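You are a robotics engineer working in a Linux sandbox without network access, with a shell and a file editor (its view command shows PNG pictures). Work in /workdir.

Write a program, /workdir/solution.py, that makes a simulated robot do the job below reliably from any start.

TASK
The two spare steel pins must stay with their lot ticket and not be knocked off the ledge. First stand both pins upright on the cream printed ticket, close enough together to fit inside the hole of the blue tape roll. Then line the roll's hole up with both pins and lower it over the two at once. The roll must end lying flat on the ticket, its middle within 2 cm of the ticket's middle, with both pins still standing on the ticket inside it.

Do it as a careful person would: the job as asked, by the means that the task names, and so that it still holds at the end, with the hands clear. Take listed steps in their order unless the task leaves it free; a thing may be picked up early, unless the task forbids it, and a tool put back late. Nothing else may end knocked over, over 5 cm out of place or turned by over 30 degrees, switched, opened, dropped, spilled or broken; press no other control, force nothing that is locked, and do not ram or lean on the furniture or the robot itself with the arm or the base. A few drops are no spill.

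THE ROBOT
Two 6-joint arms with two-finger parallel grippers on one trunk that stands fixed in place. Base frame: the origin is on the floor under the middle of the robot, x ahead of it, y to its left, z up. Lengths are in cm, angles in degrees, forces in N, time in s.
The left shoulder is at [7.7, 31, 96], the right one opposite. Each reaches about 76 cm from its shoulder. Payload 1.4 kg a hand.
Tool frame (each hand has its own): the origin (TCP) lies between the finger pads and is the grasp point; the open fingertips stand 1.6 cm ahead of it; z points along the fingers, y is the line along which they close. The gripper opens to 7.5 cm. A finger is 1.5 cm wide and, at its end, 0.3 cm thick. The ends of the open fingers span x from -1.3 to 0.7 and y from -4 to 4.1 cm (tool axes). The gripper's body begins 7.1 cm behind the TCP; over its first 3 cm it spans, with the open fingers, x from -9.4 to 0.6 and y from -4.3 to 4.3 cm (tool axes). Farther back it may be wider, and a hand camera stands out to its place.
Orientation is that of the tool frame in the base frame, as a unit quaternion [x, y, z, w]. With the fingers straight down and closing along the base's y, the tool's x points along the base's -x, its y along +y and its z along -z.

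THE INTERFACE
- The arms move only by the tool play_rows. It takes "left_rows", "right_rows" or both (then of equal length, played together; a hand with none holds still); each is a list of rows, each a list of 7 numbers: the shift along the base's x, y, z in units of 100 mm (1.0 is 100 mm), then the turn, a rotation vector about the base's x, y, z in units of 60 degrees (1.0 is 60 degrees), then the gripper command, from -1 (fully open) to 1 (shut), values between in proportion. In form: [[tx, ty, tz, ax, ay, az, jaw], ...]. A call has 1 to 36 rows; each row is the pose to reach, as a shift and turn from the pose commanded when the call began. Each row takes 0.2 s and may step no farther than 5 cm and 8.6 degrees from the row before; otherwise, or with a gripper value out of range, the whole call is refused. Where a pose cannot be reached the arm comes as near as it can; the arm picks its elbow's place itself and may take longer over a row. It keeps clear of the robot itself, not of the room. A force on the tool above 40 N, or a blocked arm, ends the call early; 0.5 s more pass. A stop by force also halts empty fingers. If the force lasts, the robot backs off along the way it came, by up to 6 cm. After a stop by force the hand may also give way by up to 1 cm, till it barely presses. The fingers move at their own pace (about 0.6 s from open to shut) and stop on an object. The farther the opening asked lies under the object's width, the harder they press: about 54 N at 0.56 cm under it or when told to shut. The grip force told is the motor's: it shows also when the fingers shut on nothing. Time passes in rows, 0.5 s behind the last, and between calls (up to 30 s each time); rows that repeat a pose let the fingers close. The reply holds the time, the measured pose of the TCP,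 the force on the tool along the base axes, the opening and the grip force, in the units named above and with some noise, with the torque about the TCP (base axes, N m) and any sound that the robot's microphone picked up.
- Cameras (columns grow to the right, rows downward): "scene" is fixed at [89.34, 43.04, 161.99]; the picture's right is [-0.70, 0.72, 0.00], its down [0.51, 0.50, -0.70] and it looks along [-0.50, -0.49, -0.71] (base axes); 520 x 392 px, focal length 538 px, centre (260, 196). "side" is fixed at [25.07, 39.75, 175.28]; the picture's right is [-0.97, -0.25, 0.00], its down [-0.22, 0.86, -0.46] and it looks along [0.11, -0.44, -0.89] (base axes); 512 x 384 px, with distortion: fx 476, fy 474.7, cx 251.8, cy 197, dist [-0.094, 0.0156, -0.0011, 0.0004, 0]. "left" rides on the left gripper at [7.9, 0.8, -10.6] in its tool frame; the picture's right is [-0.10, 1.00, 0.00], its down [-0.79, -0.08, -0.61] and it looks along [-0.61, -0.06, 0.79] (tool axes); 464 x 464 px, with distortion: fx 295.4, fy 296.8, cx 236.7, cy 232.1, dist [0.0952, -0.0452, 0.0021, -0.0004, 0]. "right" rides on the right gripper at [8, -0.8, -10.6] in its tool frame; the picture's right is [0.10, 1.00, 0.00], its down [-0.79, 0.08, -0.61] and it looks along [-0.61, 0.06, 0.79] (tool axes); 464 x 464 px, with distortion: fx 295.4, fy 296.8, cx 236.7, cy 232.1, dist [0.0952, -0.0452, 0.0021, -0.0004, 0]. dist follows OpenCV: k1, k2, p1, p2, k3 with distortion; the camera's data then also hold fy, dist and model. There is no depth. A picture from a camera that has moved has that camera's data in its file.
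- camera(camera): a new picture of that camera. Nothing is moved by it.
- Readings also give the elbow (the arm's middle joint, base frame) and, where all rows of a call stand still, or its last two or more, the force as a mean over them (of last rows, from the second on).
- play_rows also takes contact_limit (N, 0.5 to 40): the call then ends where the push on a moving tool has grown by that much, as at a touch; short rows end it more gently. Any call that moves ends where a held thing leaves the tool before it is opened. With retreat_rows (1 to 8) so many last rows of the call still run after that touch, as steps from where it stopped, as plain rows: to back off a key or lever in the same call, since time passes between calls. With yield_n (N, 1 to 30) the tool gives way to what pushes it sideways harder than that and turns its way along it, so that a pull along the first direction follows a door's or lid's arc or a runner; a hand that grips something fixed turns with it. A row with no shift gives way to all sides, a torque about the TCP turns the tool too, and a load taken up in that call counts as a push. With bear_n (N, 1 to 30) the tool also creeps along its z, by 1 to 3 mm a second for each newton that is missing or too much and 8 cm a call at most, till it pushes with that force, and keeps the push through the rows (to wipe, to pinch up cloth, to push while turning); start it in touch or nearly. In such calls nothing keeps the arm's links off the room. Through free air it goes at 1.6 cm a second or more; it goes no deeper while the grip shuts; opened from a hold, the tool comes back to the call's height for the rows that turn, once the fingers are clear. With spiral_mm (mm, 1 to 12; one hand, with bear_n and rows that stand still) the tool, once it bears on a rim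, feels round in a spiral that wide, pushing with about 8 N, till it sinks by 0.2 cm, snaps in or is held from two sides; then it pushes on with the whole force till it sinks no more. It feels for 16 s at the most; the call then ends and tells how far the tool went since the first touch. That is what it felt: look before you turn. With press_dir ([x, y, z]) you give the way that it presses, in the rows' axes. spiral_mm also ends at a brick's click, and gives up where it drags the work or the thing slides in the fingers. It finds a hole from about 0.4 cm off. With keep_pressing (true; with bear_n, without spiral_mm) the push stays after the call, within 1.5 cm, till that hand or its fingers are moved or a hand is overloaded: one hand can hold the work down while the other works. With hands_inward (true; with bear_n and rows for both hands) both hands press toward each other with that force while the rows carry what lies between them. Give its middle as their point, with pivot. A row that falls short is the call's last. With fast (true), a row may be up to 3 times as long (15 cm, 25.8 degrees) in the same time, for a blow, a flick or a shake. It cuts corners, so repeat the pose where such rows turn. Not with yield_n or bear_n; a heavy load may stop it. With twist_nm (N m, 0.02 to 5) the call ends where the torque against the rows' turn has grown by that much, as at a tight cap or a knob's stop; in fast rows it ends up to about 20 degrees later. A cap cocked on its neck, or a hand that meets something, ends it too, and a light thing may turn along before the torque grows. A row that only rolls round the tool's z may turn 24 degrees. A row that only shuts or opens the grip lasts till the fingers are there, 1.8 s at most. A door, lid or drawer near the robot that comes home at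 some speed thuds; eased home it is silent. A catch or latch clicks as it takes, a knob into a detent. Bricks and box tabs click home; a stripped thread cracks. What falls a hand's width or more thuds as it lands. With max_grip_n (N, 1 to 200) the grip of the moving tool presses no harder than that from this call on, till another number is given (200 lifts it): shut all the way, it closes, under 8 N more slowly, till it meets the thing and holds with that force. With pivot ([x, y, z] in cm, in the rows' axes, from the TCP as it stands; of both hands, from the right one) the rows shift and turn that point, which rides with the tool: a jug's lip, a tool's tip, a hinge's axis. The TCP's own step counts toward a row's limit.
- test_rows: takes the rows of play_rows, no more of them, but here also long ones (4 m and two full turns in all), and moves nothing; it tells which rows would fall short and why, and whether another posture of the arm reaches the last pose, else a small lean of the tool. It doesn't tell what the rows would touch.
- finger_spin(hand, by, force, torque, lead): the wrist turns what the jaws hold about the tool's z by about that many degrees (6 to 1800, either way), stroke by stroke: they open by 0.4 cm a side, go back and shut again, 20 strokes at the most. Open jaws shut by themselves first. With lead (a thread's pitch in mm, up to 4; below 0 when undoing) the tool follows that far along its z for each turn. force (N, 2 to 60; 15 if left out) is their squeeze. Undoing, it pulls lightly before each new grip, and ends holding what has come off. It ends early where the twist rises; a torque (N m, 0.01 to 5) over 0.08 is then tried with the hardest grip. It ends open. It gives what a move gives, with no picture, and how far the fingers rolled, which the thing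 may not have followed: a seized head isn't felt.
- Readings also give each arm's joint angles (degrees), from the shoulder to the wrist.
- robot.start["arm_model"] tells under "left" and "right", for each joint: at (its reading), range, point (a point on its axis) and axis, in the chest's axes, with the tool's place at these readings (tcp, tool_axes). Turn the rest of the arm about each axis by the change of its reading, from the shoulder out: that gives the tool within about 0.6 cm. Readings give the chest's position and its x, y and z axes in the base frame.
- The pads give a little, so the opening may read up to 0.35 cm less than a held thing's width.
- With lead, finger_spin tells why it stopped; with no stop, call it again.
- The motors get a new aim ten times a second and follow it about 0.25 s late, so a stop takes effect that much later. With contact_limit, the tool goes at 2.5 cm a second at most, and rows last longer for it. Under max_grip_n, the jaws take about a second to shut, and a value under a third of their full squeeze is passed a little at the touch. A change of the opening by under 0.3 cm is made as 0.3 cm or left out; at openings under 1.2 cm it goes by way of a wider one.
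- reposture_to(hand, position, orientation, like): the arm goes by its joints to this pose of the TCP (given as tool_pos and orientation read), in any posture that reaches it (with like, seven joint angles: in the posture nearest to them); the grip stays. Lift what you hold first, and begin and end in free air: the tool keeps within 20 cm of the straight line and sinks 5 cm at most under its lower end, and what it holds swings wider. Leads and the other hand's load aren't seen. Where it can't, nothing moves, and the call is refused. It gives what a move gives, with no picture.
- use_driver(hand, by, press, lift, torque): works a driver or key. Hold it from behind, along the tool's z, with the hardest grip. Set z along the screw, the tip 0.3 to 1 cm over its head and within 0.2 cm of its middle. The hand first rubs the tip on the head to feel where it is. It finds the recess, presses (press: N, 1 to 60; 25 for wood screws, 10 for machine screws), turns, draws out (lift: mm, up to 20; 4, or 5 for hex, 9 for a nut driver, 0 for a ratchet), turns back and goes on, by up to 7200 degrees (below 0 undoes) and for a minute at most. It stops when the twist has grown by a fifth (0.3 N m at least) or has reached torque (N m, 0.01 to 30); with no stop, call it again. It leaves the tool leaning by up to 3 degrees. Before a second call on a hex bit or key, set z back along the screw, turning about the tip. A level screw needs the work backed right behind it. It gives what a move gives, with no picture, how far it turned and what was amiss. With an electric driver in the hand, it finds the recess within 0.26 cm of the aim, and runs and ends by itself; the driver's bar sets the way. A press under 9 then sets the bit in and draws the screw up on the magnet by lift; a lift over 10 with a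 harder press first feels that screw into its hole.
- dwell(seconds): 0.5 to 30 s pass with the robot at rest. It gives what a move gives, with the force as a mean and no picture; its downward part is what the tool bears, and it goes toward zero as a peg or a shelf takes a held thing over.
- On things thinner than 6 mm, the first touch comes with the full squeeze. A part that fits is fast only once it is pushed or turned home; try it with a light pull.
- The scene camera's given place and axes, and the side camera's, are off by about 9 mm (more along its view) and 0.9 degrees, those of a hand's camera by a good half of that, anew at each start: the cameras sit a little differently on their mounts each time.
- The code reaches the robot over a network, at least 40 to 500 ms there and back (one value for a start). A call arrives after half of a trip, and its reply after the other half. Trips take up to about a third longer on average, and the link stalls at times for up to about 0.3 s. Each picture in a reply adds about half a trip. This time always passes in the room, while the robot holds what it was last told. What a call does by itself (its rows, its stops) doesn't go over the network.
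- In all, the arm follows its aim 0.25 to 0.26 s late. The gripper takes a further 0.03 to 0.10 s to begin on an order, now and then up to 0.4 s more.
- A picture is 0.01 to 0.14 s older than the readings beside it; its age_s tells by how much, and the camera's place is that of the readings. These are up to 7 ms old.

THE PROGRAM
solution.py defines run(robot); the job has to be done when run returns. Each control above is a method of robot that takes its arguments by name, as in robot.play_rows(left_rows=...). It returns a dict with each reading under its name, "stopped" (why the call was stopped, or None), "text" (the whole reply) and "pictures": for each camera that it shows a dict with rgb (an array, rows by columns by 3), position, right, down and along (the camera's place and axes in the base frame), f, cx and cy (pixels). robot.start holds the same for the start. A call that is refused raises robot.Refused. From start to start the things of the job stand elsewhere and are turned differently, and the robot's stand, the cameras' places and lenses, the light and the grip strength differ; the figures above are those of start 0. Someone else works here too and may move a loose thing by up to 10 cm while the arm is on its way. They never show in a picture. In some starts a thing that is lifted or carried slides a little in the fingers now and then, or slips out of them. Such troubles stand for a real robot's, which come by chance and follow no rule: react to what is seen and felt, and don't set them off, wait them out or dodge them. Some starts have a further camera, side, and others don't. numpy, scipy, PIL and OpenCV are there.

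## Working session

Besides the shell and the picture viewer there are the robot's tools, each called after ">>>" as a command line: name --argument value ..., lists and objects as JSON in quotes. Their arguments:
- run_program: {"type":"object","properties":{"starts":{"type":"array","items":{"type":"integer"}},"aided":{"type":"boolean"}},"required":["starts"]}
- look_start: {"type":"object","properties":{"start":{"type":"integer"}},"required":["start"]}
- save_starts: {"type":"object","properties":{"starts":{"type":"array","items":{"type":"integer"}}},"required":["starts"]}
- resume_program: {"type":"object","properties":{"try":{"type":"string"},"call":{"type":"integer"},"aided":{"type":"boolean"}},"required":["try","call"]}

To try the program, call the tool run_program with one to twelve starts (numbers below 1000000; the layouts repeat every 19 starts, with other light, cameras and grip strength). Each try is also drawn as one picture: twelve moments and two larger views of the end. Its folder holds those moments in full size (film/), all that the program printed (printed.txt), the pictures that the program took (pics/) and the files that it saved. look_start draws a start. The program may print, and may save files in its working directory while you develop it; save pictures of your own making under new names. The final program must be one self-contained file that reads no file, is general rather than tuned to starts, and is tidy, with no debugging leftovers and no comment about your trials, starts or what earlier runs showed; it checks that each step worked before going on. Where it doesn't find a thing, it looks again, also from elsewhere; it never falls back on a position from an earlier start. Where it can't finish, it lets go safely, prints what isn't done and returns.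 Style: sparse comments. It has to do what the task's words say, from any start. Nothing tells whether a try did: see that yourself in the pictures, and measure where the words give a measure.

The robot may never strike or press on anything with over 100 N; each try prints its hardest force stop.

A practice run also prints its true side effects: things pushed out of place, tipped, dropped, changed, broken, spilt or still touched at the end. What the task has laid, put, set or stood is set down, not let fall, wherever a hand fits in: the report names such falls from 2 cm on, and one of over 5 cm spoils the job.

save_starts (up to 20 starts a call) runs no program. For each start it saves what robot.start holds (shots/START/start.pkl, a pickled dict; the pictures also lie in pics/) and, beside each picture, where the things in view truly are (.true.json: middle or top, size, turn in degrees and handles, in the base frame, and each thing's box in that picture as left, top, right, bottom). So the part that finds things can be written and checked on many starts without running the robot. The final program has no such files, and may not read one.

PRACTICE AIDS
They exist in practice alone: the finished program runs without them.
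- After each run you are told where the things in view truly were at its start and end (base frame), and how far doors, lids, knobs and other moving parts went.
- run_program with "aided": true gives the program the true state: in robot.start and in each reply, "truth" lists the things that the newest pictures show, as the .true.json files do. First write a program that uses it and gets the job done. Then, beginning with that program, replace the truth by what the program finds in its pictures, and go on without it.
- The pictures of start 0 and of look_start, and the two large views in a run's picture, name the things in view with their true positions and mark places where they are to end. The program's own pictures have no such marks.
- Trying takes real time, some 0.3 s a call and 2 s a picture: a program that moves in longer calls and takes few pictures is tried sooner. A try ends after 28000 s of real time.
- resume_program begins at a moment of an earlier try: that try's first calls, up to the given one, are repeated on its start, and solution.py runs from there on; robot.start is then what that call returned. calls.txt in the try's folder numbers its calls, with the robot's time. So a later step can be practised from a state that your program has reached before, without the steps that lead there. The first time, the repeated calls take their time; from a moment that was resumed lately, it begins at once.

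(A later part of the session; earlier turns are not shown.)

View /workdir/view/scene_a.png

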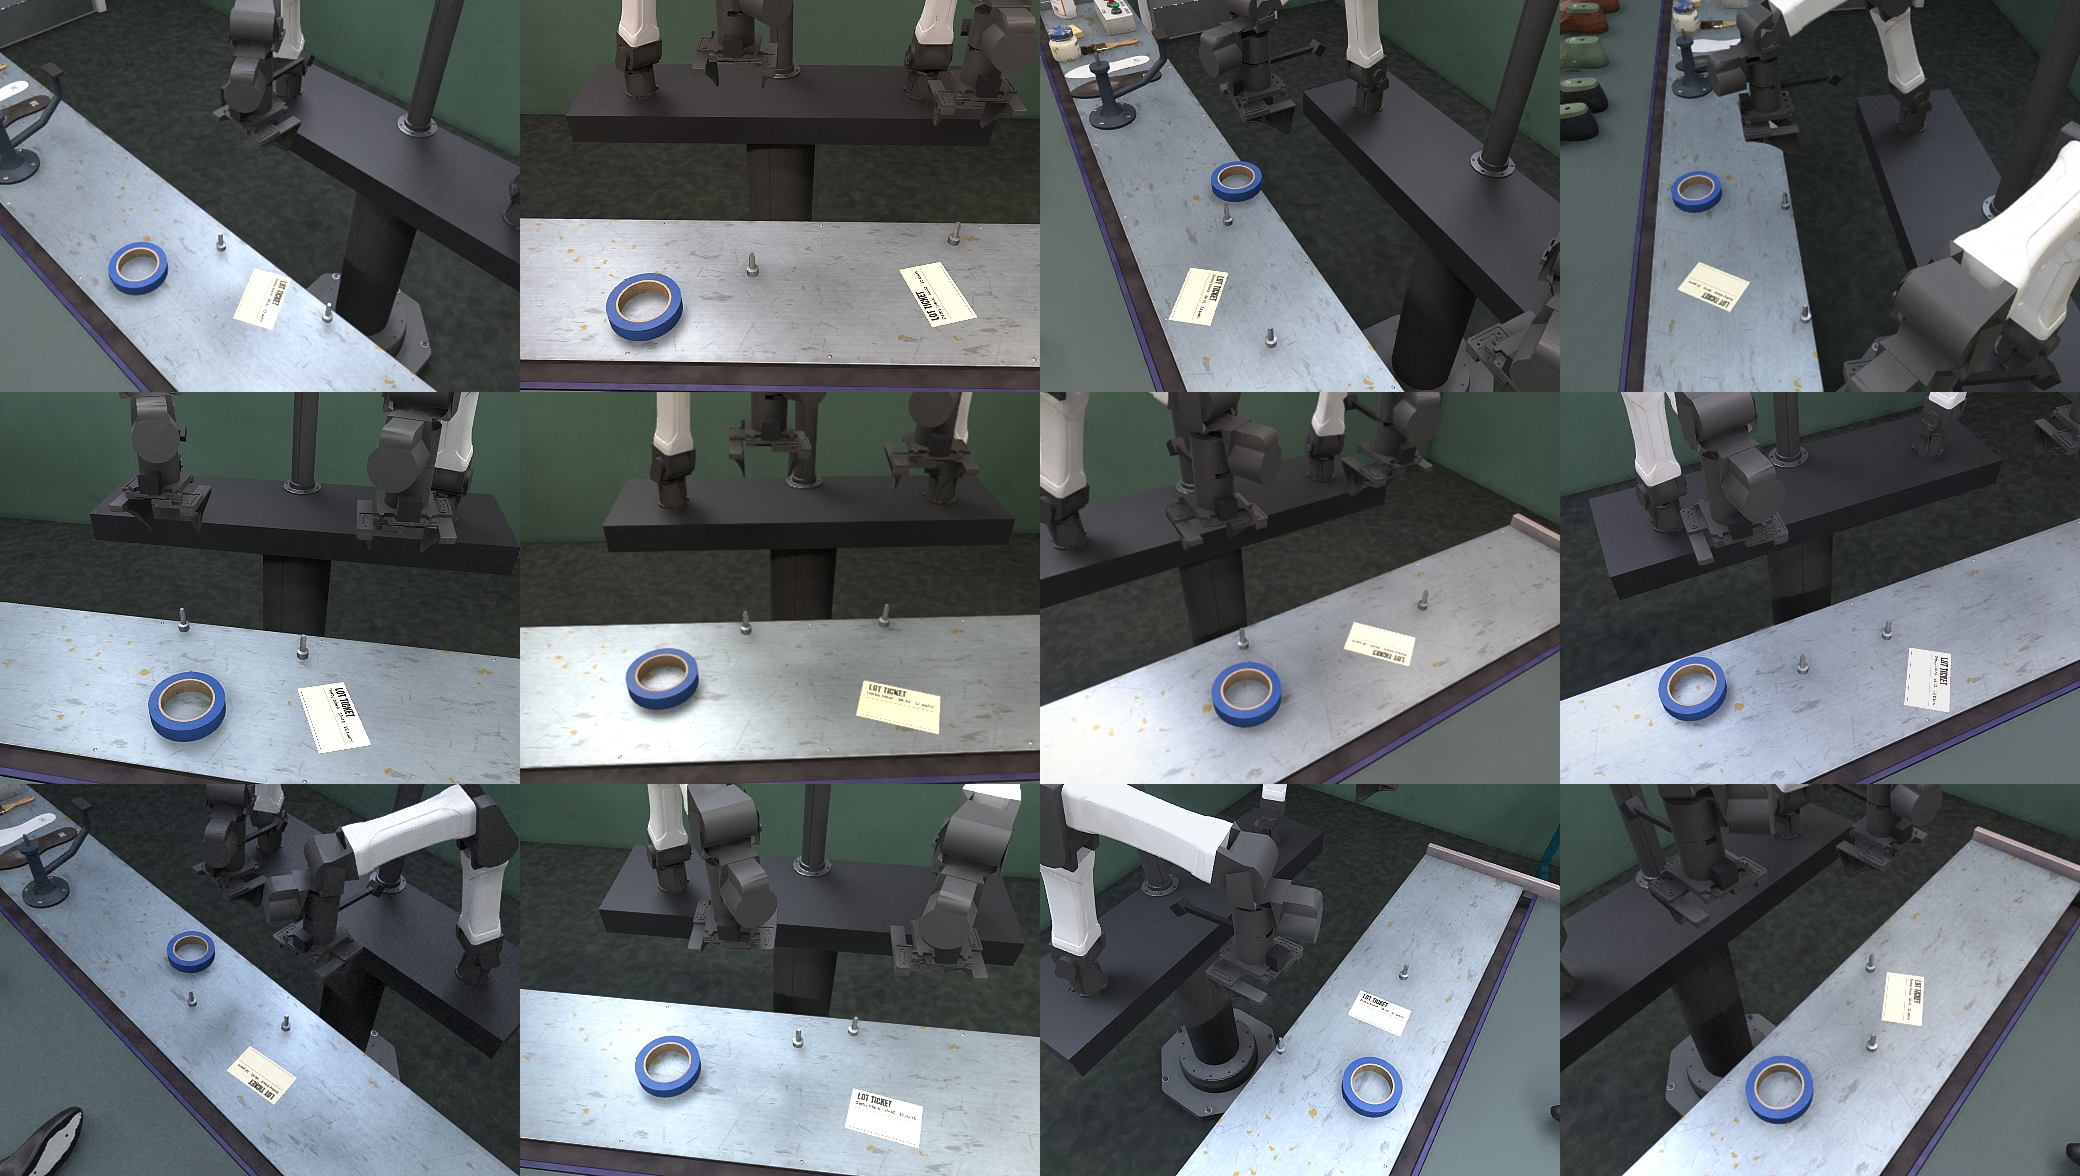

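View /workdir/view/right_a.png

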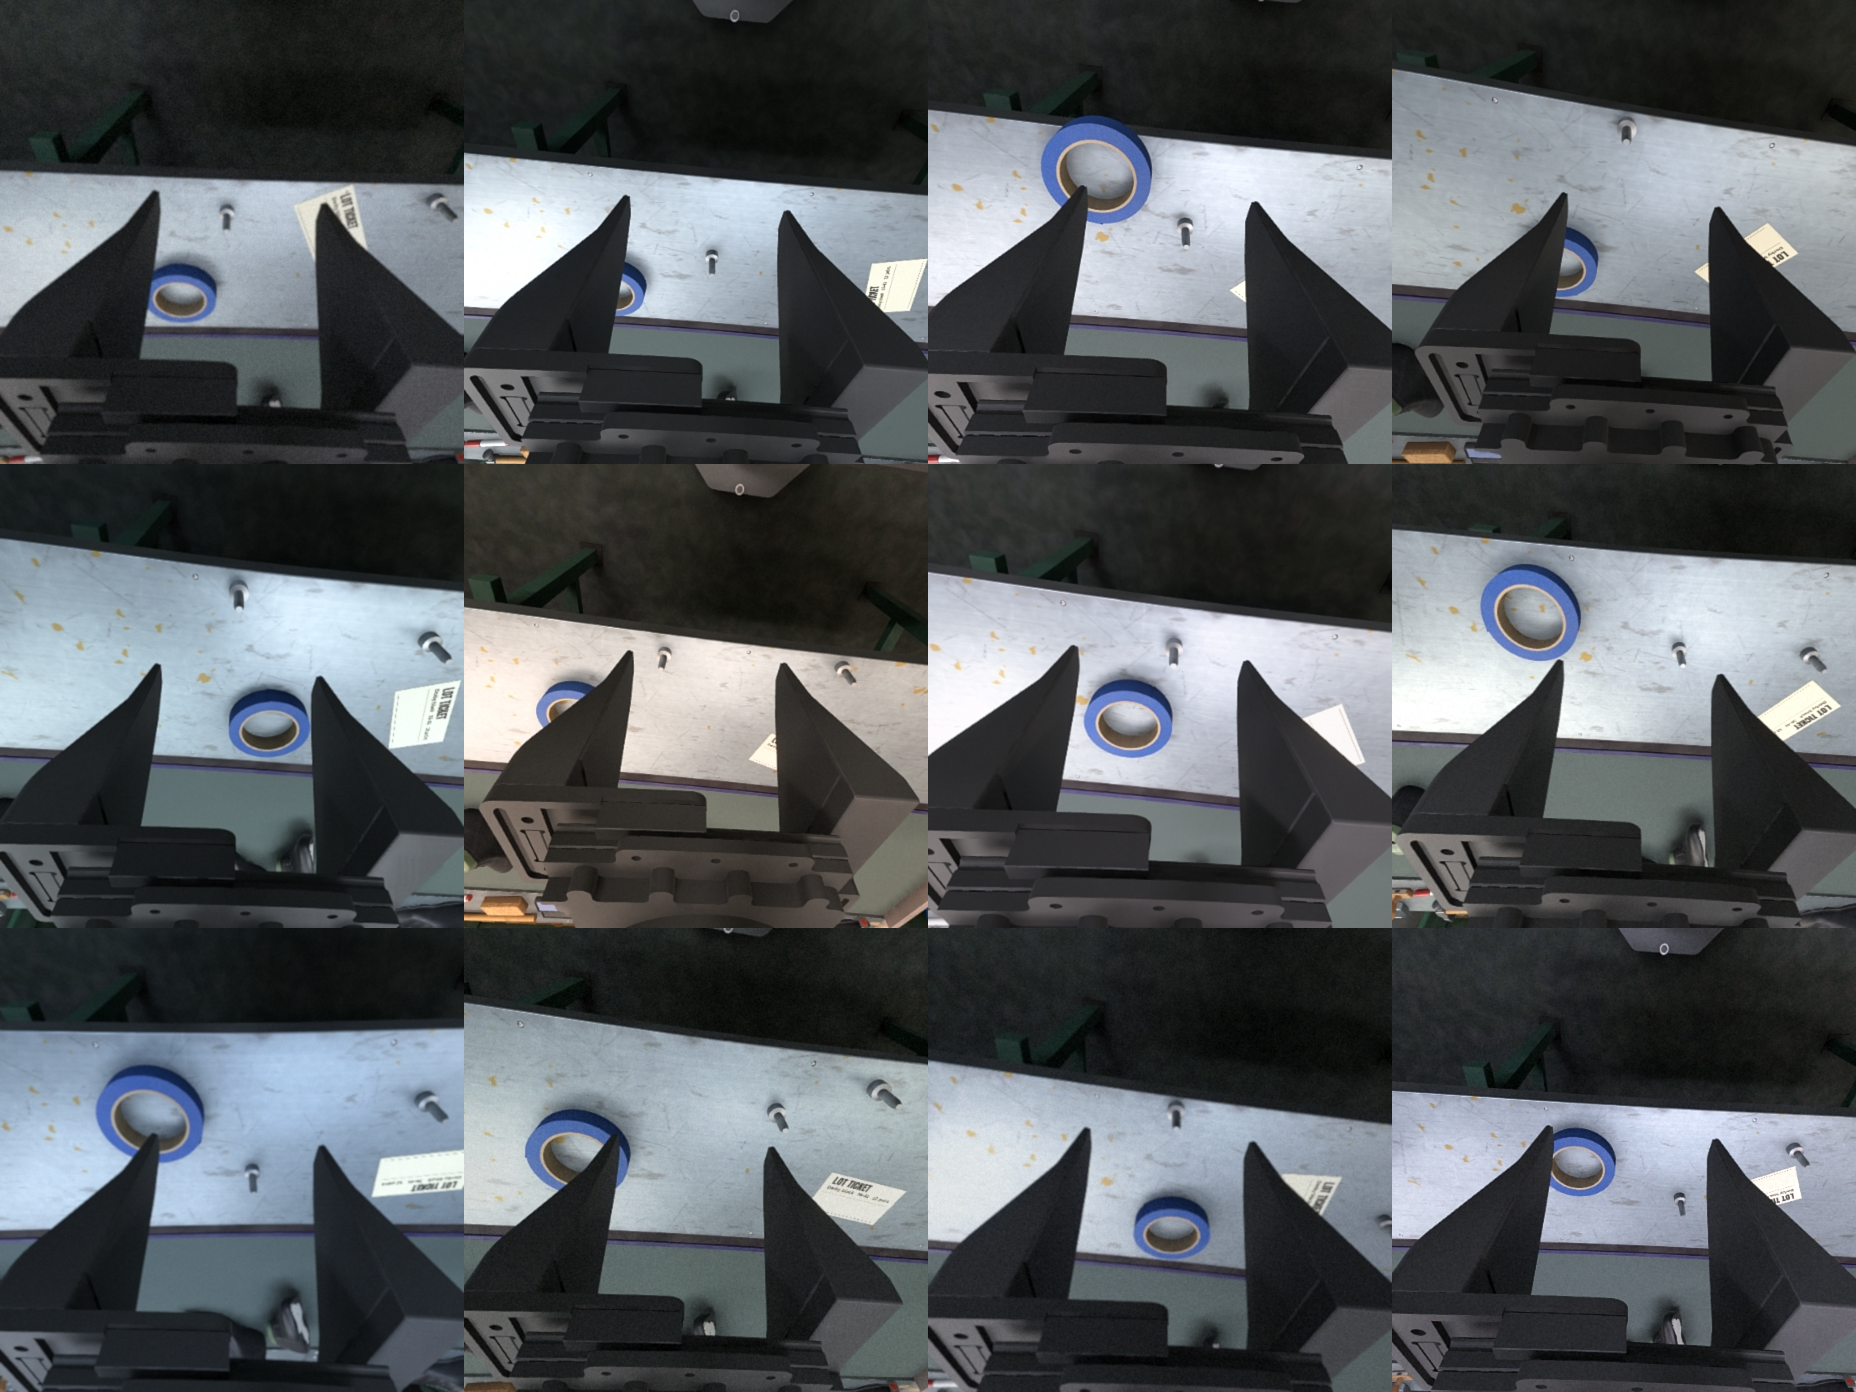

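```bash
cd /workdir; cat > dev/zoom.py <<'E'
import pickle,json,numpy as np
from PIL import Image
tiles=[]
for i in [1,2,4,5,7,9,12,17]:
    s=pickle.load(open(f'shots/{i}/start.pkl','rb'))
    for cam in ['scene','right','left','side']:
        t=json.load(open(f'shots/{i}/pics/000_{cam}.true.json'))
        for th in t['things']:
            if 'pin' in th['name']:
                b=th['box'];cx=(b[0]+b[2])//2;cy=(b[1]+b[3])//2
                im=Image.fromarray(s['pictures'][cam]['rgb']).crop((cx-24,cy-24,cx+24,cy+24)).resize((192,192),Image.BICUBIC)
                tiles.append(im)
S=Image.new('RGB',(192*9,192*((len(tiles)+8)//9)))
for k,im in enumerate(tiles): S.paste(im,((k%9)*192,(k//9)*192))
S.save('view/pins.png')
E
python3 dev/zoom.py; python3 - <<'E'
import pickle,json,glob
names=set()
for i in range(20):
    for f in glob.glob(f'/workdir/shots/{i}/pics/*.true.json'):
        for t in json.load(open(f))['things']: names.add(t['name'])
print(names)
for i in range(20):
    s=pickle.load(open(f'/workdir/shots/{i}/start.pkl','rb'))
    p=s['pictures']['right']
    print(i,p['f'],p['cx'],p['cy'],p['dist'],p['rgb'].shape, s['pictures']['scene']['f'], s['pictures']['scene'].get('dist'), s['pictures']['side']['position'])
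E
```

```text
{'spare jack pin', 'masking tape', 'lot ticket'}
0 295.4 236.7 232.1 [ 0.0952 -0.0452  0.0021 -0.0004  0.    ] (464, 464, 3) 538.5 None [ 25.07  39.75 175.28]
1 295.4 236.7 232.1 [ 0.0952 -0.0452  0.0021 -0.0004  0.    ] (464, 464, 3) 537.6 None [ 37.58 -25.19 172.9 ]
2 295.4 236.7 232.1 [ 0.0952 -0.0452  0.0021 -0.0004  0.    ] (464, 464, 3) 538.5 None [ 81.9   17.47 206.02]
3 295.4 236.7 232.1 [ 0.0952 -0.0452  0.0021 -0.0004  0.    ] (464, 464, 3) 538.5 None [ 12.46  -0.24 217.52]
4 295.4 236.7 232.1 [ 0.0952 -0.0452  0.0021 -0.0004  0.    ] (464, 464, 3) 483.5 None [-1.9000e-01 -9.8800e+00  1.9754e+02]
5 295.4 236.7 232.1 [ 0.0952 -0.0452  0.0021 -0.0004  0.    ] (464, 464, 3) 495.2 None [ 38.89 -18.05 172.06]
6 295.4 236.7 232.1 [ 0.0952 -0.0452  0.0021 -0.0004  0.    ] (464, 464, 3) 448.9 None [ 61.12  16.18 167.51]
7 295.4 236.7 232.1 [ 0.0952 -0.0452  0.0021 -0.0004  0.    ] (464, 464, 3) 538.5 None [ 62.87 -16.25 213.67]
8 295.4 236.7 232.1 [ 0.0952 -0.0452  0.0021 -0.0004  0.    ] (464, 464, 3) 538.5 None [ 37.94 -11.97 167.7 ]
9 295.4 236.7 232.1 [ 0.0952 -0.0452  0.0021 -0.0004  0.    ] (464, 464, 3) 469.9 None [ 44.88  -6.32 205.4 ]
10 295.4 236.7 232.1 [ 0.0952 -0.0452  0.0021 -0.0004  0.    ] (464, 464, 3) 416.5 None [ 60.14  14.4  179.52]
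11 295.4 236.7 232.1 [ 0.0952 -0.0452  0.0021 -0.0004  0.    ] (464, 464, 3) 449.4 None [ 73.22  10.87 194.9 ]
12 295.4 236.7 232.1 [ 0.0952 -0.0452  0.0021 -0.0004  0.    ] (464, 464, 3) 498.1 None [ 59.1  -23.66 168.16]
13 295.4 236.7 232.1 [ 0.0952 -0.0452  0.0021 -0.0004  0.    ] (464, 464, 3) 522.1 None [ 66.36 -24.69 167.72]
14 295.4 236.7 232.1 [ 0.0952 -0.0452  0.0021 -0.0004  0.    ] (464, 464, 3) 520.6 None [  2.52  18.69 176.28]
15 295.4 236.7 232.1 [ 0.0952 -0.0452  0.0021 -0.0004  0.    ] (464, 464, 3) 538.5 None [ 69.42  20.95 175.6 ]
16 295.4 236.7 232.1 [ 0.0952 -0.0452  0.0021 -0.0004  0.    ] (464, 464, 3) 437.6 None [ 40.24   7.77 182.25]
17 295.4 236.7 232.1 [ 0.0952 -0.0452  0.0021 -0.0004  0.    ] (464, 464, 3) 519.0 None [ 31.44   7.05 166.21]
18 295.4 236.7 232.1 [ 0.0952 -0.0452  0.0021 -0.0004  0.    ] (464, 464, 3) 484.1 None [ 42.16 -12.7  167.74]
19 295.4 236.7 232.1 [ 0.0952 -0.0452  0.0021 -0.0004  0.    ] (464, 464, 3) 481.1 None [ 23.31   6.74 180.14]Traceback (most recent call last):
  File "/workdir/dev/zoom.py", line 10, in <module>
    b=th['box'];cx=(b[0]+b[2])//2;cy=(b[1]+b[3])//2
      ~~^^^^^^^
KeyError: 'box'
```

View /workdir/view/pins.png

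```text
The path /workdir/view/pins.png does not exist. Please provide a valid path.
```

```bash
cd /workdir; sed -i "s/if 'pin' in th\['name'\]:/if 'pin' in th['name'] and 'box' in th:/" dev/zoom.py; python3 dev/zoom.py
```

```text
(no output)
```

View /workdir/view/pins.png

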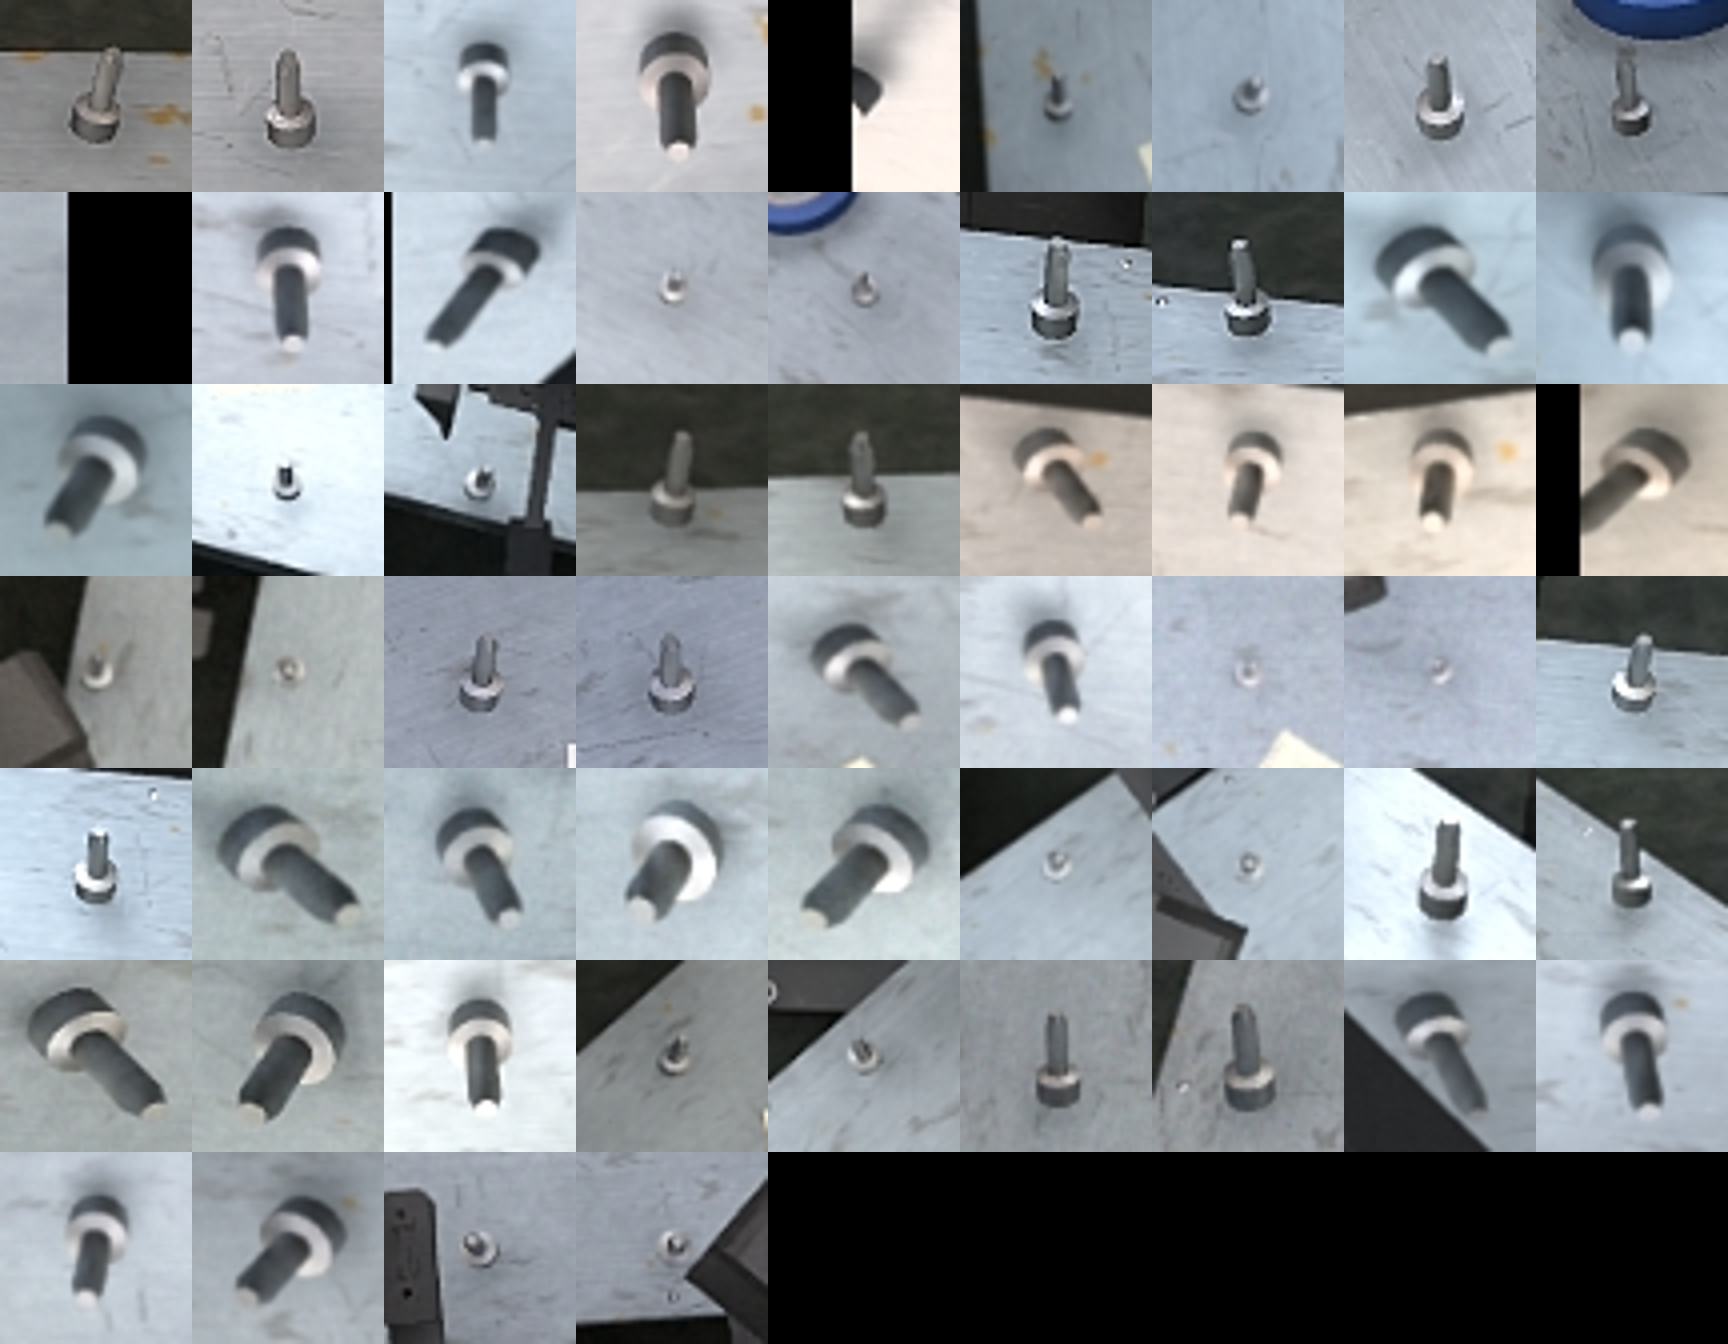

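```bash
cd /workdir; cat > dev/kin.py <<'E'
import numpy as np
from scipy.spatial.transform import Rotation as Rot
def rotv(v): return Rot.from_rotvec(v).as_matrix()
def logr(R): return Rot.from_matrix(R).as_rotvec()
def tool_axes(yaw,tilt):
    return rotv([0,0,yaw])@rotv([0,-tilt,0])@np.diag([-1.,1,-1])
class Kin:
    def __init__(s,start,side):
        m=start['arm_model'][side]
        s.use=[i for i,a in enumerate(m['axis']) if np.linalg.norm(a)>.5]
        C=np.array(start['chest axes']).T; c=np.array(start['chest position'])
        s.at=np.radians(m['at'])[s.use]; s.lim=np.radians(m['range'])[s.use]
        s.pt=np.array(m['point'])[s.use]@C.T+c
        s.ax=np.array(m['axis'])[s.use]@C.T; s.ax/=np.linalg.norm(s.ax,axis=1)[:,None]
        s.p0=C@m['tcp']+c; s.R0=Rot.from_matrix(C@np.array(m['tool_axes']).T).as_matrix()
    def fk(s,q):
        R=np.eye(3);t=np.zeros(3);P=[];A=[]
        for d,p,a in zip(q-s.at,s.pt,s.ax):
            P.append(R@p+t);A.append(R@a)
            Q=rotv(a*d); t=R@(p-Q@p)+t; R=R@Q
        return R@s.p0+t,R@s.R0,np.array(P),np.array(A)
    def ik(s,p,R,q=None,margin=0.03):
        q=(s.at if q is None else q).copy()
        for i in range(80):
            x,X,P,A=s.fk(q)
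            e=np.r_[p-x,20*logr(R@X.T)]
            if np.linalg.norm(e)<.02:break
            J=np.vstack([np.cross(A,x-P).T,20*A.T])
            d=J.T@np.linalg.solve(J@J.T+.3*np.eye(6),e)
            d*=min(1,.4/np.abs(d).max())
            q=np.clip(q+d,s.lim[:,0]+margin,s.lim[:,1]-margin)
        return q,np.linalg.norm(e)
E
cat > dev/reach.py <<'E'
import sys;sys.path.insert(0,'dev')
from kin import *
import pickle
s=pickle.load(open('shots/0/start.pkl','rb'))
k=Kin(s,'right')
for dyaw in [0,30,60,90]:
  for tilt in [-20,0,10,20,25,30,35,40,45]:
    out=[]
    for z in [77.5,84,92]:
        ok=[];q=None
        for r in np.arange(24,75,1.):
            qq,e=k.ik(np.array([6+r,-30,z]),tool_axes(np.radians(dyaw),np.radians(tilt)),q)
            if e<.05: ok.append(r);q=qq
        out.append((ok[0],ok[-1],np.degrees(q).round().astype(int).tolist()) if ok else None)
    print(dyaw,tilt,[ (int(o[0]),int(o[1])) if o else None for o in out], out[0][2] if out[0] else '')
E
python3 dev/reach.py
cat > dev/camerr.py <<'E'
import pickle,json,numpy as np,cv2
for i in range(20):
    s=pickle.load(open(f'shots/{i}/start.pkl','rb'))
    line=f'{i:2d} '
    for cam in ['scene','right','left']:
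        p=s['pictures'][cam]
        R=np.array([p['right'],p['down'],p['along']]);K=np.array([[p['f'],0,p['cx']],[0,p.get('fy',p['f']),p['cy']],[0,0,1]])
        line+=' |'+cam[0]
        for th in json.load(open(f'shots/{i}/pics/000_{cam}.true.json'))['things']:
            if 'pin' in th['name'] and 'box' in th:
                c=np.array(th['centre'])-[0,0,.3]
                uv=cv2.projectPoints((R@(c-p['position']))[None],np.zeros(3),np.zeros(3),K,p.get('dist'))[0].ravel()
                b=th['box']
                if min(b)>0 and max(b)<463: line+=' (%5.1f %5.1f)'%tuple(np.array([b[0]+b[2],b[1]+b[3]])/2-uv)
    print(line)
E
python3 dev/camerr.py
```

```text
0 -20 [(24, 39), (24, 37), (24, 29)] [0, 71, 47, 82, 90, 0]
0 0 [(24, 49), (24, 47), (24, 43)] [0, 84, 14, 82, 90, 0]
0 10 [(24, 53), (24, 52), (24, 49)] [0, 79, 22, 69, 90, 0]
0 20 [(24, 57), (24, 56), (24, 53)] [0, 77, 28, 55, 90, 0]
0 25 [(24, 59), (24, 58), (24, 55)] [0, 76, 31, 48, 90, 0]
0 30 [(24, 61), (24, 60), (24, 58)] [0, 76, 32, 42, 90, 0]
0 35 [(24, 63), (24, 62), (24, 60)] [0, 77, 32, 36, 90, 0]
0 40 [(24, 65), (24, 64), (24, 62)] [0, 78, 32, 30, 90, 0]
0 45 [(25, 67), (24, 66), (24, 65)] [0, 80, 30, 25, 90, 0]
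30 -20 [(24, 41), (24, 38), (24, 32)] [6, 74, 41, 84, 98, -23]
30 0 [(24, 49), (24, 48), (24, 44)] [2, 76, 30, 74, 90, -28]
30 10 [(24, 53), (24, 52), (24, 49)] [1, 79, 23, 70, 85, -29]
30 20 [(24, 56), (24, 55), (24, 53)] [-1, 73, 35, 55, 80, -29]
30 25 [(24, 58), (24, 57), (24, 55)] [-2, 75, 33, 51, 77, -29]
30 30 [(24, 60), (24, 59), (24, 57)] [-2, 77, 30, 47, 75, -29]
30 35 [(24, 62), (24, 61), (24, 59)] [-3, 80, 26, 44, 72, -28]
30 40 [(24, 64), (24, 63), (24, 61)] [-4, 85, 17, 43, 69, -27]
30 45 [(24, 65), (24, 65), (24, 63)] [-4, 79, 32, 30, 67, -26]
60 -20 [(24, 45), (24, 44), (24, 38)] [10, 74, 39, 80, 105, -49]
60 0 [(24, 51), (24, 49), (24, 45)] [4, 82, 17, 81, 90, -56]
60 10 [(24, 53), (24, 52), (24, 48)] [1, 78, 24, 72, 81, -58]
60 20 [(24, 55), (24, 54), (24, 51)] [-1, 77, 26, 67, 73, -60]
60 25 [(24, 56), (24, 55), (24, 52)] [-3, 77, 26, 64, 68, -60]
60 30 [(24, 57), (24, 56), (24, 53)] [-4, 78, 26, 62, 63, -61]
60 35 [(24, 58), (24, 57), (24, 54)] [-5, 80, 24, 60, 59, -61]
60 40 [(24, 59), (24, 58), (24, 55)] [-7, 82, 22, 58, 54, -60]
60 45 [(24, 60), (24, 59), (24, 56)] [-8, 86, 15, 58, 49, -60]
90 -20 [(24, 52), (24, 51), (24, 47)] [11, 83, 22, 79, 110, -79]
90 0 [(24, 53), (24, 51), (24, 47)] [5, 80, 23, 78, 90, -85]
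90 10 [(24, 53), (24, 51), (24, 47)] [2, 77, 26, 77, 80, -88]
90 20 [(24, 53), (24, 51), (24, 47)] [-2, 79, 23, 79, 70, -92]
90 25 [(24, 53), (24, 51), (24, 47)] [-3, 82, 17, 82, 65, -94]
90 30 [(24, 52), (24, 51), (24, 46)] [-5, 74, 34, 75, 60, -96]
90 35 [(24, 52), (24, 50), (24, 46)] [-6, 77, 29, 78, 55, -98]
90 40 [(24, 52), (24, 50), (24, 45)] [-8, 82, 20, 84, 50, -100]
90 45 [(25, 51), (25, 49), (25, 43)] [-10, 78, 31, 81, 46, -103]
 0  |s (  3.1  -2.3) (  3.8  -2.1) |r ( 16.9 -11.9) (  8.3  -1.0) |l ( 11.9  13.9)
 1  |s (  1.5  -8.2) (  2.6 -10.0) |r ( 11.7   5.3) |l ( -0.2  -4.1)
 2  |s ( -5.4   7.4) ( -4.1   7.9) |r (  7.2   3.4) |l (  1.6  -9.2)
 3  |s ( -3.7  -1.6) ( -4.3  -1.8) |r ( 10.8   2.6) |l
 4  |s (  2.5  -1.0) (  1.6  -1.1) |r ( -6.1  -8.8) ( -4.3 -11.5) |l (-11.1   8.6)
 5  |s ( -9.7  -7.2) ( -5.2  -7.2) |r (  5.5   7.8) ( 10.8   0.3) |l ( -6.6   9.6)
 6  |s (  4.0   2.7) (  6.2  -0.9) |r ( 12.0   2.2) |l (-10.6   9.5)
 7  |s ( -5.1  -6.3) ( -3.4  -6.8) |r ( 13.5  -0.6) ( 11.3   2.1) |l
 8  |s ( -5.7 -15.1) ( -4.8 -15.9) |r (  8.9 -27.7) (  6.3 -10.2) |l ( -8.1   1.6) ( -5.4   7.8)
 9  |s (  0.2   2.4) (  1.3   1.3) |r (-21.9  14.6) (-14.4  10.3) |l (  2.5 -10.4) (  5.7 -11.3)
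10  |s ( -4.5   3.7) ( -3.7   2.3) |r (  7.5   5.7) |l
11  |s ( -1.3   0.6) ( -1.0   1.5) |r ( 13.3  -1.2) ( 10.1   3.3) |l ( -2.5  -5.8)
12  |s (-16.7   4.4) (-13.3   4.3) |r ( -0.3 -12.9) ( -8.0   1.4) |l (  7.1  -6.9)
13  |s (-13.3   1.4) (-10.2   3.3) |r (  0.5   1.2) |l (-13.8   1.9)
14  |s ( -7.0  -1.7) ( -6.3  -0.1) |r ( -7.9 -12.3) |l
15  |s ( -5.0  -4.8) ( -3.7  -5.4) |r ( -1.2 -21.7) |l (  6.2  16.4)
16  |s ( -3.7   5.6) ( -5.5   6.4) |r (-12.3  -8.4) |l (  0.4   0.3)
17  |s ( -3.0  -0.7) ( -3.0  -0.6) |r ( -3.9   6.0) ( -3.8   2.6) |l (  2.7  -5.6) (  1.4 -12.8)
18  |s ( -3.6  -0.9) ( -2.4  -0.6) |r (  1.8  -2.2) (  1.2  -5.0) |l (  6.0   0.7)
19  |s (  1.7  -8.6) (  2.9 -10.0) |r (  5.4  -0.2) |l
```

```bash
cd /workdir; cat > dev/logwrap.py <<'E'


import pickle as _pickle
class _Logged:
    def __init__(self, robot):
        self._r = robot; self.start = robot.start; self.Refused = robot.Refused
        self.log = [('start', {}, robot.start)]
    def __getattr__(self, name):
        f = getattr(self._r, name)
        def call(*a, **k):
            out = f(*a, **k)
            self.log.append((name, k, out))
            return out
        return call
_run = run
def run(robot):
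    r = _Logged(robot)
    try:
        _run(r)
    finally:
        with open('log.pkl', 'wb') as f:
            _pickle.dump(r.log, f)
E
cat > dev/exp1.py <<'E'
def pose(r,side): return np.array(r[side+'_tool_pos']),Rot.from_quat(r[side+'_orientation']).as_matrix()
class A:
    def __init__(s,robot,side):
        s.robot=robot;s.side=side;s.r=robot.start;s.jaw=-1
        s.cp,s.cR=pose(s.r,side)
    def go(s,p,R,speed=12,hold=1,**kw):
        d=np.array(p)-s.cp; w=logr(R@s.cR.T)
        n=int(np.ceil(max(np.linalg.norm(d)/speed/.2*1.5,np.degrees(np.linalg.norm(w))/5,1)))
        t=np.arange(1,n+1)/n; t=t*t*(3-2*t); t=np.r_[t,np.ones(hold)]
        rows=[[*(d*u/10),*(np.degrees(w)*u/60),s.jaw] for u in t]
        s.r=s.robot.play_rows(**{s.side+'_rows':[list(map(float,x)) for x in rows]},**kw)
        s.cp,s.cR=np.array(p,float),R
        x,X=pose(s.r,s.side)
        print('t',s.r['time_s'],'cmd',np.round(p,2),'err',np.round(x-p,2),np.degrees(logr(X@R.T)).round(2),'F',s.r[s.side+'_force'],'w',s.r[s.side+'_width'],s.r['stopped'],list(s.r.get('pictures',{})))
def run(robot):
    T=robot.start['truth']; print(T)
    a=A(robot,'right')
    R=tool_axes(np.radians(25),np.radians(25))
    a.go([45.5,-11.9,90],R)
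    print(a.r['text'])
    r=robot.camera(camera='right'); print(r['text'], list(r))
    for z in [86,83]:
        a.go([45.5,-11.9,z],R); robot.camera(camera='right')
    a.go([45.5,-11.9,86],R)
    R=tool_axes(np.radians(36),np.radians(25))
    for z in [88,84,80]:
        a.go([50,4,z],R); robot.camera(camera='right')
    for j in [-.5,0,.5,.73,1,-1]:
        a.jaw=j; a.go([50,4,80],R,hold=4); robot.camera(camera='right')
    for d in [(.1,0,0),(.2,0,0),(.3,0,0),(.5,0,0),(1,0,0),(.8,0,0),(.5,0,0),(0,0,0),(0,.2,0),(0,.4,0),(0,.8,0),(0,.4,0),(0,0,0),(0,0,.2),(0,0,.4),(0,0,.8),(0,0,1.5),(0,0,1),(0,0,0)]:
        a.go(np.array([50,4,80])+d,R)
    robot.camera(camera='right')
    print(robot.dwell(seconds=2)['text'])
    a.go([50,4,86],R)
    a.jaw=1
    a.go([54,-6,80],R)
    a.go([54,-6,75],R,speed=3,contact_limit=4)
    print(a.r['text'])
    robot.camera(camera='right')
    a.go([54,-6,85],R)
E
cat dev/kin.py dev/exp1.py dev/logwrap.py > solution.py
```

```text
(no output)
```

>>> run_program --starts '[0]' --aided true

```text
start 0: the program ran to its end; ended at 73 s after 51 calls; force stops 0; side effects: none; picture: runs/002_start0/film.png
truly, at the start (base frame, cm): spare jack pin middle [43.1, 14.2, 77.7], turned 0.0 degrees; lot ticket middle [48.2, 2.7, 75.5], turned 26.0 degrees; spare jack pin middle [45.5, -11.9, 77.7], turned 63.0 degrees; masking tape middle [60.9, -18.9, 76.7], turned 70.0 degrees
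truly, at the end (base frame, cm): spare jack pin middle [43.1, 14.2, 77.7], turned 0.0 degrees; lot ticket middle [48.2, 2.7, 75.5], turned 26.0 degrees; spare jack pin middle [45.5, -11.9, 77.7], turned 63.0 degrees; masking tape middle [60.9, -18.9, 76.7], turned 70.0 degrees
69  0.97  0.1 ] F [0.0, 0.5, -2.3] w 7.46 None []
t 58.4 cmd [50  4 81] err [-0.32 -0.11 -0.69] [-0.62  0.76  0.08] F [-0.6, 0.0, -0.4] w 7.46 None []
t 59.7 cmd [50  4 80] err [0.   0.17 0.16] [ 0.05 -0.13  0.04] F [0.0, 0.0, 0.4] w 7.46 None []
time_s: 63.2
left_tool_pos: [26.64, 45.61, 101.71]
left_orientation: [-0.002, 1.0, 0.006, -0.001]
left_force: [0.3, 0.1, 0.0]
left_mean force: [0.27, -0.03, 0.0]
left_wrist_torque: [0.0, -0.01, 0.0]
left_width: 7.49
left_gripper_force: 0.1
left_joint angles: [-31.6, 5.2, 0.0, 90.7, 83.7, 90.6, -31.4]
left_elbow: [9.79, 32.29, 122.29]
right_tool_pos: [50.02, 4.14, 80.17]
right_orientation: [-0.302, 0.928, 0.067, 0.207]
right_force: [1.4, 1.4, 0.4]
right_mean force: [1.96, 1.77, 0.38]
right_wrist_torque: [0.01, 0.03, -0.04]
right_width: 7.46
right_gripper_force: 0.0
right_joint angles: [37.9, 60.0, 0.0, 56.1, 38.8, 90.8, 1.7]
right_elbow: [25.58, -14.7, 109.21]
chest position: [0.01, -0.01, 95.99]
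chest axes: [[1.0, 0.0, 0.0], [0.0, 1.0, 0.0], [0.0, 0.0, 1.0]]
t 65.1 cmd [50  4 86] err [-0.29 -0.15 -1.07] [-0.63  0.87 -0.02] F [-0.7, -0.7, -1.7] w 7.46 None []
t 67.8 cmd [54 -6 80] err [-0.21  0.1  -0.56] [-0.46  0.96 -0.35] F [4.2, 2.4, 0.2] w 0.0 None []
t 69.5 cmd [54 -6 75] err [-0.12  0.12  4.21] [-0.13  0.57 -0.19] F [-0.2, 0.6, 0.7] w 0.0 stopped in row 4 (right hand): the force on the tool changed by as much as was asked; the commanded pose now lies on the row's line, as far along as the tool got []
time_s: 69.5
left_tool_pos: [26.63, 45.61, 101.71]
left_orientation: [-0.002, 1.0, 0.006, -0.001]
left_force: [0.0, 1.0, 0.7]
left_wrist_torque: [-0.01, -0.02, 0.05]
left_width: 7.49
left_gripper_force: 0.0
left_joint angles: [-31.6, 5.2, 0.0, 90.7, 83.7, 90.6, -31.4]
left_elbow: [9.79, 32.29, 122.29]
right_tool_pos: [53.88, -5.88, 79.21]
right_orientation: [-0.3, 0.93, 0.067, 0.201]
right_force: [-0.2, 0.6, 0.7]
right_wrist_torque: [-0.01, 0.05, -0.04]
right_width: 0.0
right_gripper_force: 41.8
right_joint angles: [26.2, 55.7, 0.0, 66.4, 33.8, 85.9, -8.6]
right_elbow: [27.4, -19.49, 110.87]
right joints allow a turn about the tool's z of: [130.0, -110.0]
chest position: [0.01, -0.01, 95.99]
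chest axes: [[1.0, 0.0, 0.0], [0.0, 1.0, 0.0], [0.0, 0.0, 1.0]]
stopped in row 4 (right hand): the force on the tool changed by as much as was asked; the commanded pose now lies on the row's line, as far along as the tool got
t 72.7 cmd [54 -6 85] err [-0.14 -0.13  3.37] [-0.53  0.93 -0.03] F [-6.5, -2.7, -2.3] w 0.0 None []
```

```bash
cd /workdir; ls runs/002_start0 runs/002_start0/*/ | head -70; grep '^t ' runs/002_start0/printed.txt | cut -c1-150; head -5 runs/002_start0/printed.txt | cut -c1-400; head -5 runs/002_start0/calls.txt | cut -c1-200
```

```text
runs/002_start0:
calls.txt
film
film.png
log.pkl
pics
printed.txt
solution.py

runs/002_start0/film/:
00_0s.png
01_5s.png
02_13s.png
03_23s.png
04_29s.png
05_34s.png
06_40s.png
07_45s.png
08_50s.png
09_63s.png
10_70s.png
11_73s.png

runs/002_start0/pics/:
000_left.json
000_left.png
000_right.json
000_right.png
000_scene.json
000_scene.png
000_side.json
000_side.png
002_right.json
002_right.png
005_right.json
005_right.png
007_right.json
007_right.png
011_right.json
011_right.png
013_right.json
013_right.png
015_right.json
015_right.png
018_right.json
018_right.png
021_right.json
021_right.png
023_right.json
023_right.png
026_right.json
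026_right.png
028_right.json
028_right.png
031_right.json
031_right.png
055_right.json
055_right.png
062_right.json
062_right.png
t 3.1 cmd [ 45.5 -11.9  90. ] err [0.14 0.11 0.46] [ 0.13 -0.63 -0.41] F [-1.8, -0.5, 0.6] w 7.49 None []
t 5.5 cmd [ 45.5 -11.9  86. ] err [0.09 0.14 0.76] [ 0.24 -0.63 -0.36] F [-0.5, 0.5, 2.2] w 7.49 None []
t 7.6 cmd [ 45.5 -11.9  83. ] err [0.19 0.22 0.74] [ 0.13 -0.63 -0.41] F [-0.2, 0.1, 1.4] w 7.49 None []
t 9.7 cmd [ 45.5 -11.9  86. ] err [-0.25 -0.05 -0.8 ] [-0.5   1.03 -0.34] F [-0.1, 2.2, -2.3] w 7.49 None []
t 13.0 cmd [50  4 88] err [ 0.22 -0.09  0.5 ] [ 0.38 -0.62 -0.18] F [2.3, 1.3, 0.8] w 7.49 None []
t 15.4 cmd [50  4 84] err [ 0.13 -0.12  0.48] [ 0.31 -0.4  -0.17] F [2.4, 1.5, 1.7] w 7.49 None []
t 17.7 cmd [50  4 80] err [0.27 0.07 0.85] [ 0.52 -0.71 -0.13] F [0.4, -0.2, 1.5] w 7.49 None []
t 20.4 cmd [50  4 80] err [ 0.17 -0.03  0.53] [ 0.18 -0.3  -0.32] F [-3.4, -2.8, 1.1] w 5.6 None []
t 23.1 cmd [50  4 80] err [ 0.16 -0.02  0.52] [ 0.18 -0.3  -0.32] F [-3.4, -1.7, 1.0] w 3.81 None []
t 25.8 cmd [50  4 80] err [ 0.16 -0.03  0.51] [ 0.18 -0.3  -0.32] F [-1.9, -2.6, 0.8] w 1.89 None []
t 28.6 cmd [50  4 80] err [ 0.16 -0.02  0.5 ] [ 0.18 -0.3  -0.32] F [-3.1, -2.8, 1.8] w 0.99 None []
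t 31.1 cmd [50  4 80] err [ 0.16 -0.02  0.48] [ 0.18 -0.3  -0.32] F [-3.1, -0.9, 0.6] w 0.0 None []
t 34.1 cmd [50  4 80] err [0.16 0.01 0.46] [ 0.17 -0.33 -0.18] F [-2.6, -3.1, 0.8] w 7.46 None []
t 36.0 cmd [50.1  4.  80. ] err [0.09 0.04 0.47] [ 0.17 -0.33 -0.18] F [-5.0, -4.3, 0.3] w 7.46 None []
t 37.3 cmd [50.2  4.  80. ] err [0.1  0.06 0.48] [ 0.33 -0.39 -0.27] F [-5.2, -4.9, 0.2] w 7.46 None []
t 38.5 cmd [50.3  4.  80. ] err [0.12 0.06 0.52] [ 0.31 -0.4  -0.17] F [-4.4, -3.8, 0.5] w 7.46 None []
t 39.9 cmd [50.5  4.  80. ] err [0.04 0.06 0.54] [ 0.34 -0.51 -0.18] F [-5.6, -4.2, 0.6] w 7.46 None []
t 41.2 cmd [51  4 80] err [0.   0.22 0.54] [ 0.21 -0.55 -0.09] F [-3.9, -2.7, 0.9] w 7.46 None []
t 42.5 cmd [50.8  4.  80. ] err [0.13 0.16 0.41] [ 0.07 -0.48 -0.11] F [3.2, 2.3, 1.2] w 7.46 None []
t 43.8 cmd [50.5  4.  80. ] err [-0.11 -0.16 -0.39] [-0.46  0.34 -0.06] F [3.4, 2.7, 0.0] w 7.46 None []
t 45.1 cmd [50  4 80] err [-0.17 -0.34 -1.01] [-0.93  0.9   0.15] F [6.9, 4.4, -1.2] w 7.46 None []
t 46.5 cmd [50.   4.2 80. ] err [-0.2 -0.5 -1. ] [-0.93  0.9   0.15] F [3.2, 1.8, -2.2] w 7.46 None []
t 47.8 cmd [50.   4.4 80. ] err [-0.21 -0.58 -0.9 ] [-0.84  0.92  0.28] F [0.0, -1.8, -1.6] w 7.46 None []
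t 49.1 cmd [50.   4.8 80. ] err [ 0.01 -0.21 -0.15] [-0.03 -0.04  0.26] F [-2.1, -2.6, -1.4] w 7.46 None []
t 50.4 cmd [50.   4.4 80. ] err [-0.09 -0.11 -0.46] [-0.29  0.37  0.24] F [3.9, 3.1, 0.1] w 7.46 None []
t 51.8 cmd [50  4 80] err [-0.38 -0.1  -0.9 ] [-0.66  0.87  0.09] F [5.2, 5.1, -1.5] w 7.46 None []
t 53.1 cmd [50.   4.  80.2] err [-0.4  -0.12 -1.1 ] [-0.69  0.97  0.1 ] F [0.1, 0.7, -1.2] w 7.46 None []
t 54.5 cmd [50.   4.  80.4] err [-0.39 -0.13 -1.2 ] [-0.69  0.97  0.1 ] F [1.1, 0.5, -2.7] w 7.46 None []
t 55.8 cmd [50.   4.  80.8] err [-0.39 -0.17 -1.31] [-0.73  1.1   0.07] F [0.0, -0.1, -2.0] w 7.46 None []
t 57.1 cmd [50.   4.  81.5] err [-0.37 -0.15 -1.22] [-0.69  0.97  0.1 ] F [0.0, 0.5, -2.3] w 7.46 None []
t 58.4 cmd [50  4 81] err [-0.32 -0.11 -0.69] [-0.62  0.76  0.08] F [-0.6, 0.0, -0.4] w 7.46 None []
t 59.7 cmd [50  4 80] err [0.   0.17 0.16] [ 0.05 -0.13  0.04] F [0.0, 0.0, 0.4] w 7.46 None []
t 65.1 cmd [50  4 86] err [-0.29 -0.15 -1.07] [-0.63  0.87 -0.02] F [-0.7, -0.7, -1.7] w 7.46 None []
t 67.8 cmd [54 -6 80] err [-0.21  0.1  -0.56] [-0.46  0.96 -0.35] F [4.2, 2.4, 0.2] w 0.0 None []
t 69.5 cmd [54 -6 75] err [-0.12  0.12  4.21] [-0.13  0.57 -0.19] F [-0.2, 0.6, 0.7] w 0.0 stopped in row 4 (right hand): the force on the tool change
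t 72.7 cmd [54 -6 85] err [-0.14 -0.13  3.37] [-0.53  0.93 -0.03] F [-6.5, -2.7, -2.3] w 0.0 None []
[{'name': 'spare jack pin', 'centre': [43.1, 14.2, 77.7], 'size': [2.0, 2.0, 4.5], 'yaw': 0.0, 'tilt': 0, 'foot_top_z': [75.5, 80.0]}, {'name': 'lot ticket', 'centre': [48.2, 2.7, 75.5], 'size': [12.0, 7.5, 0.1], 'yaw': 26.0, 'tilt': 0, 'foot_top_z': [75.5, 75.6]}, {'name': 'spare jack pin', 'centre': [45.5, -11.9, 77.7], 'size': [2.0, 2.0, 4.5], 'yaw': 63.0, 'tilt': 0, 'foot_top_z': [75.5, 80.0]}
t 3.1 cmd [ 45.5 -11.9  90. ] err [0.14 0.11 0.46] [ 0.13 -0.63 -0.41] F [-1.8, -0.5, 0.6] w 7.49 None []
time_s: 3.1
left_tool_pos: [26.64, 45.6, 101.71]
left_orientation: [-0.001, 1.0, 0.006, -0.001]
1 3.1 s play_rows
2 3.5 s camera
3 5.5 s play_rows
4 5.9 s camera
5 7.6 s play_rows
```

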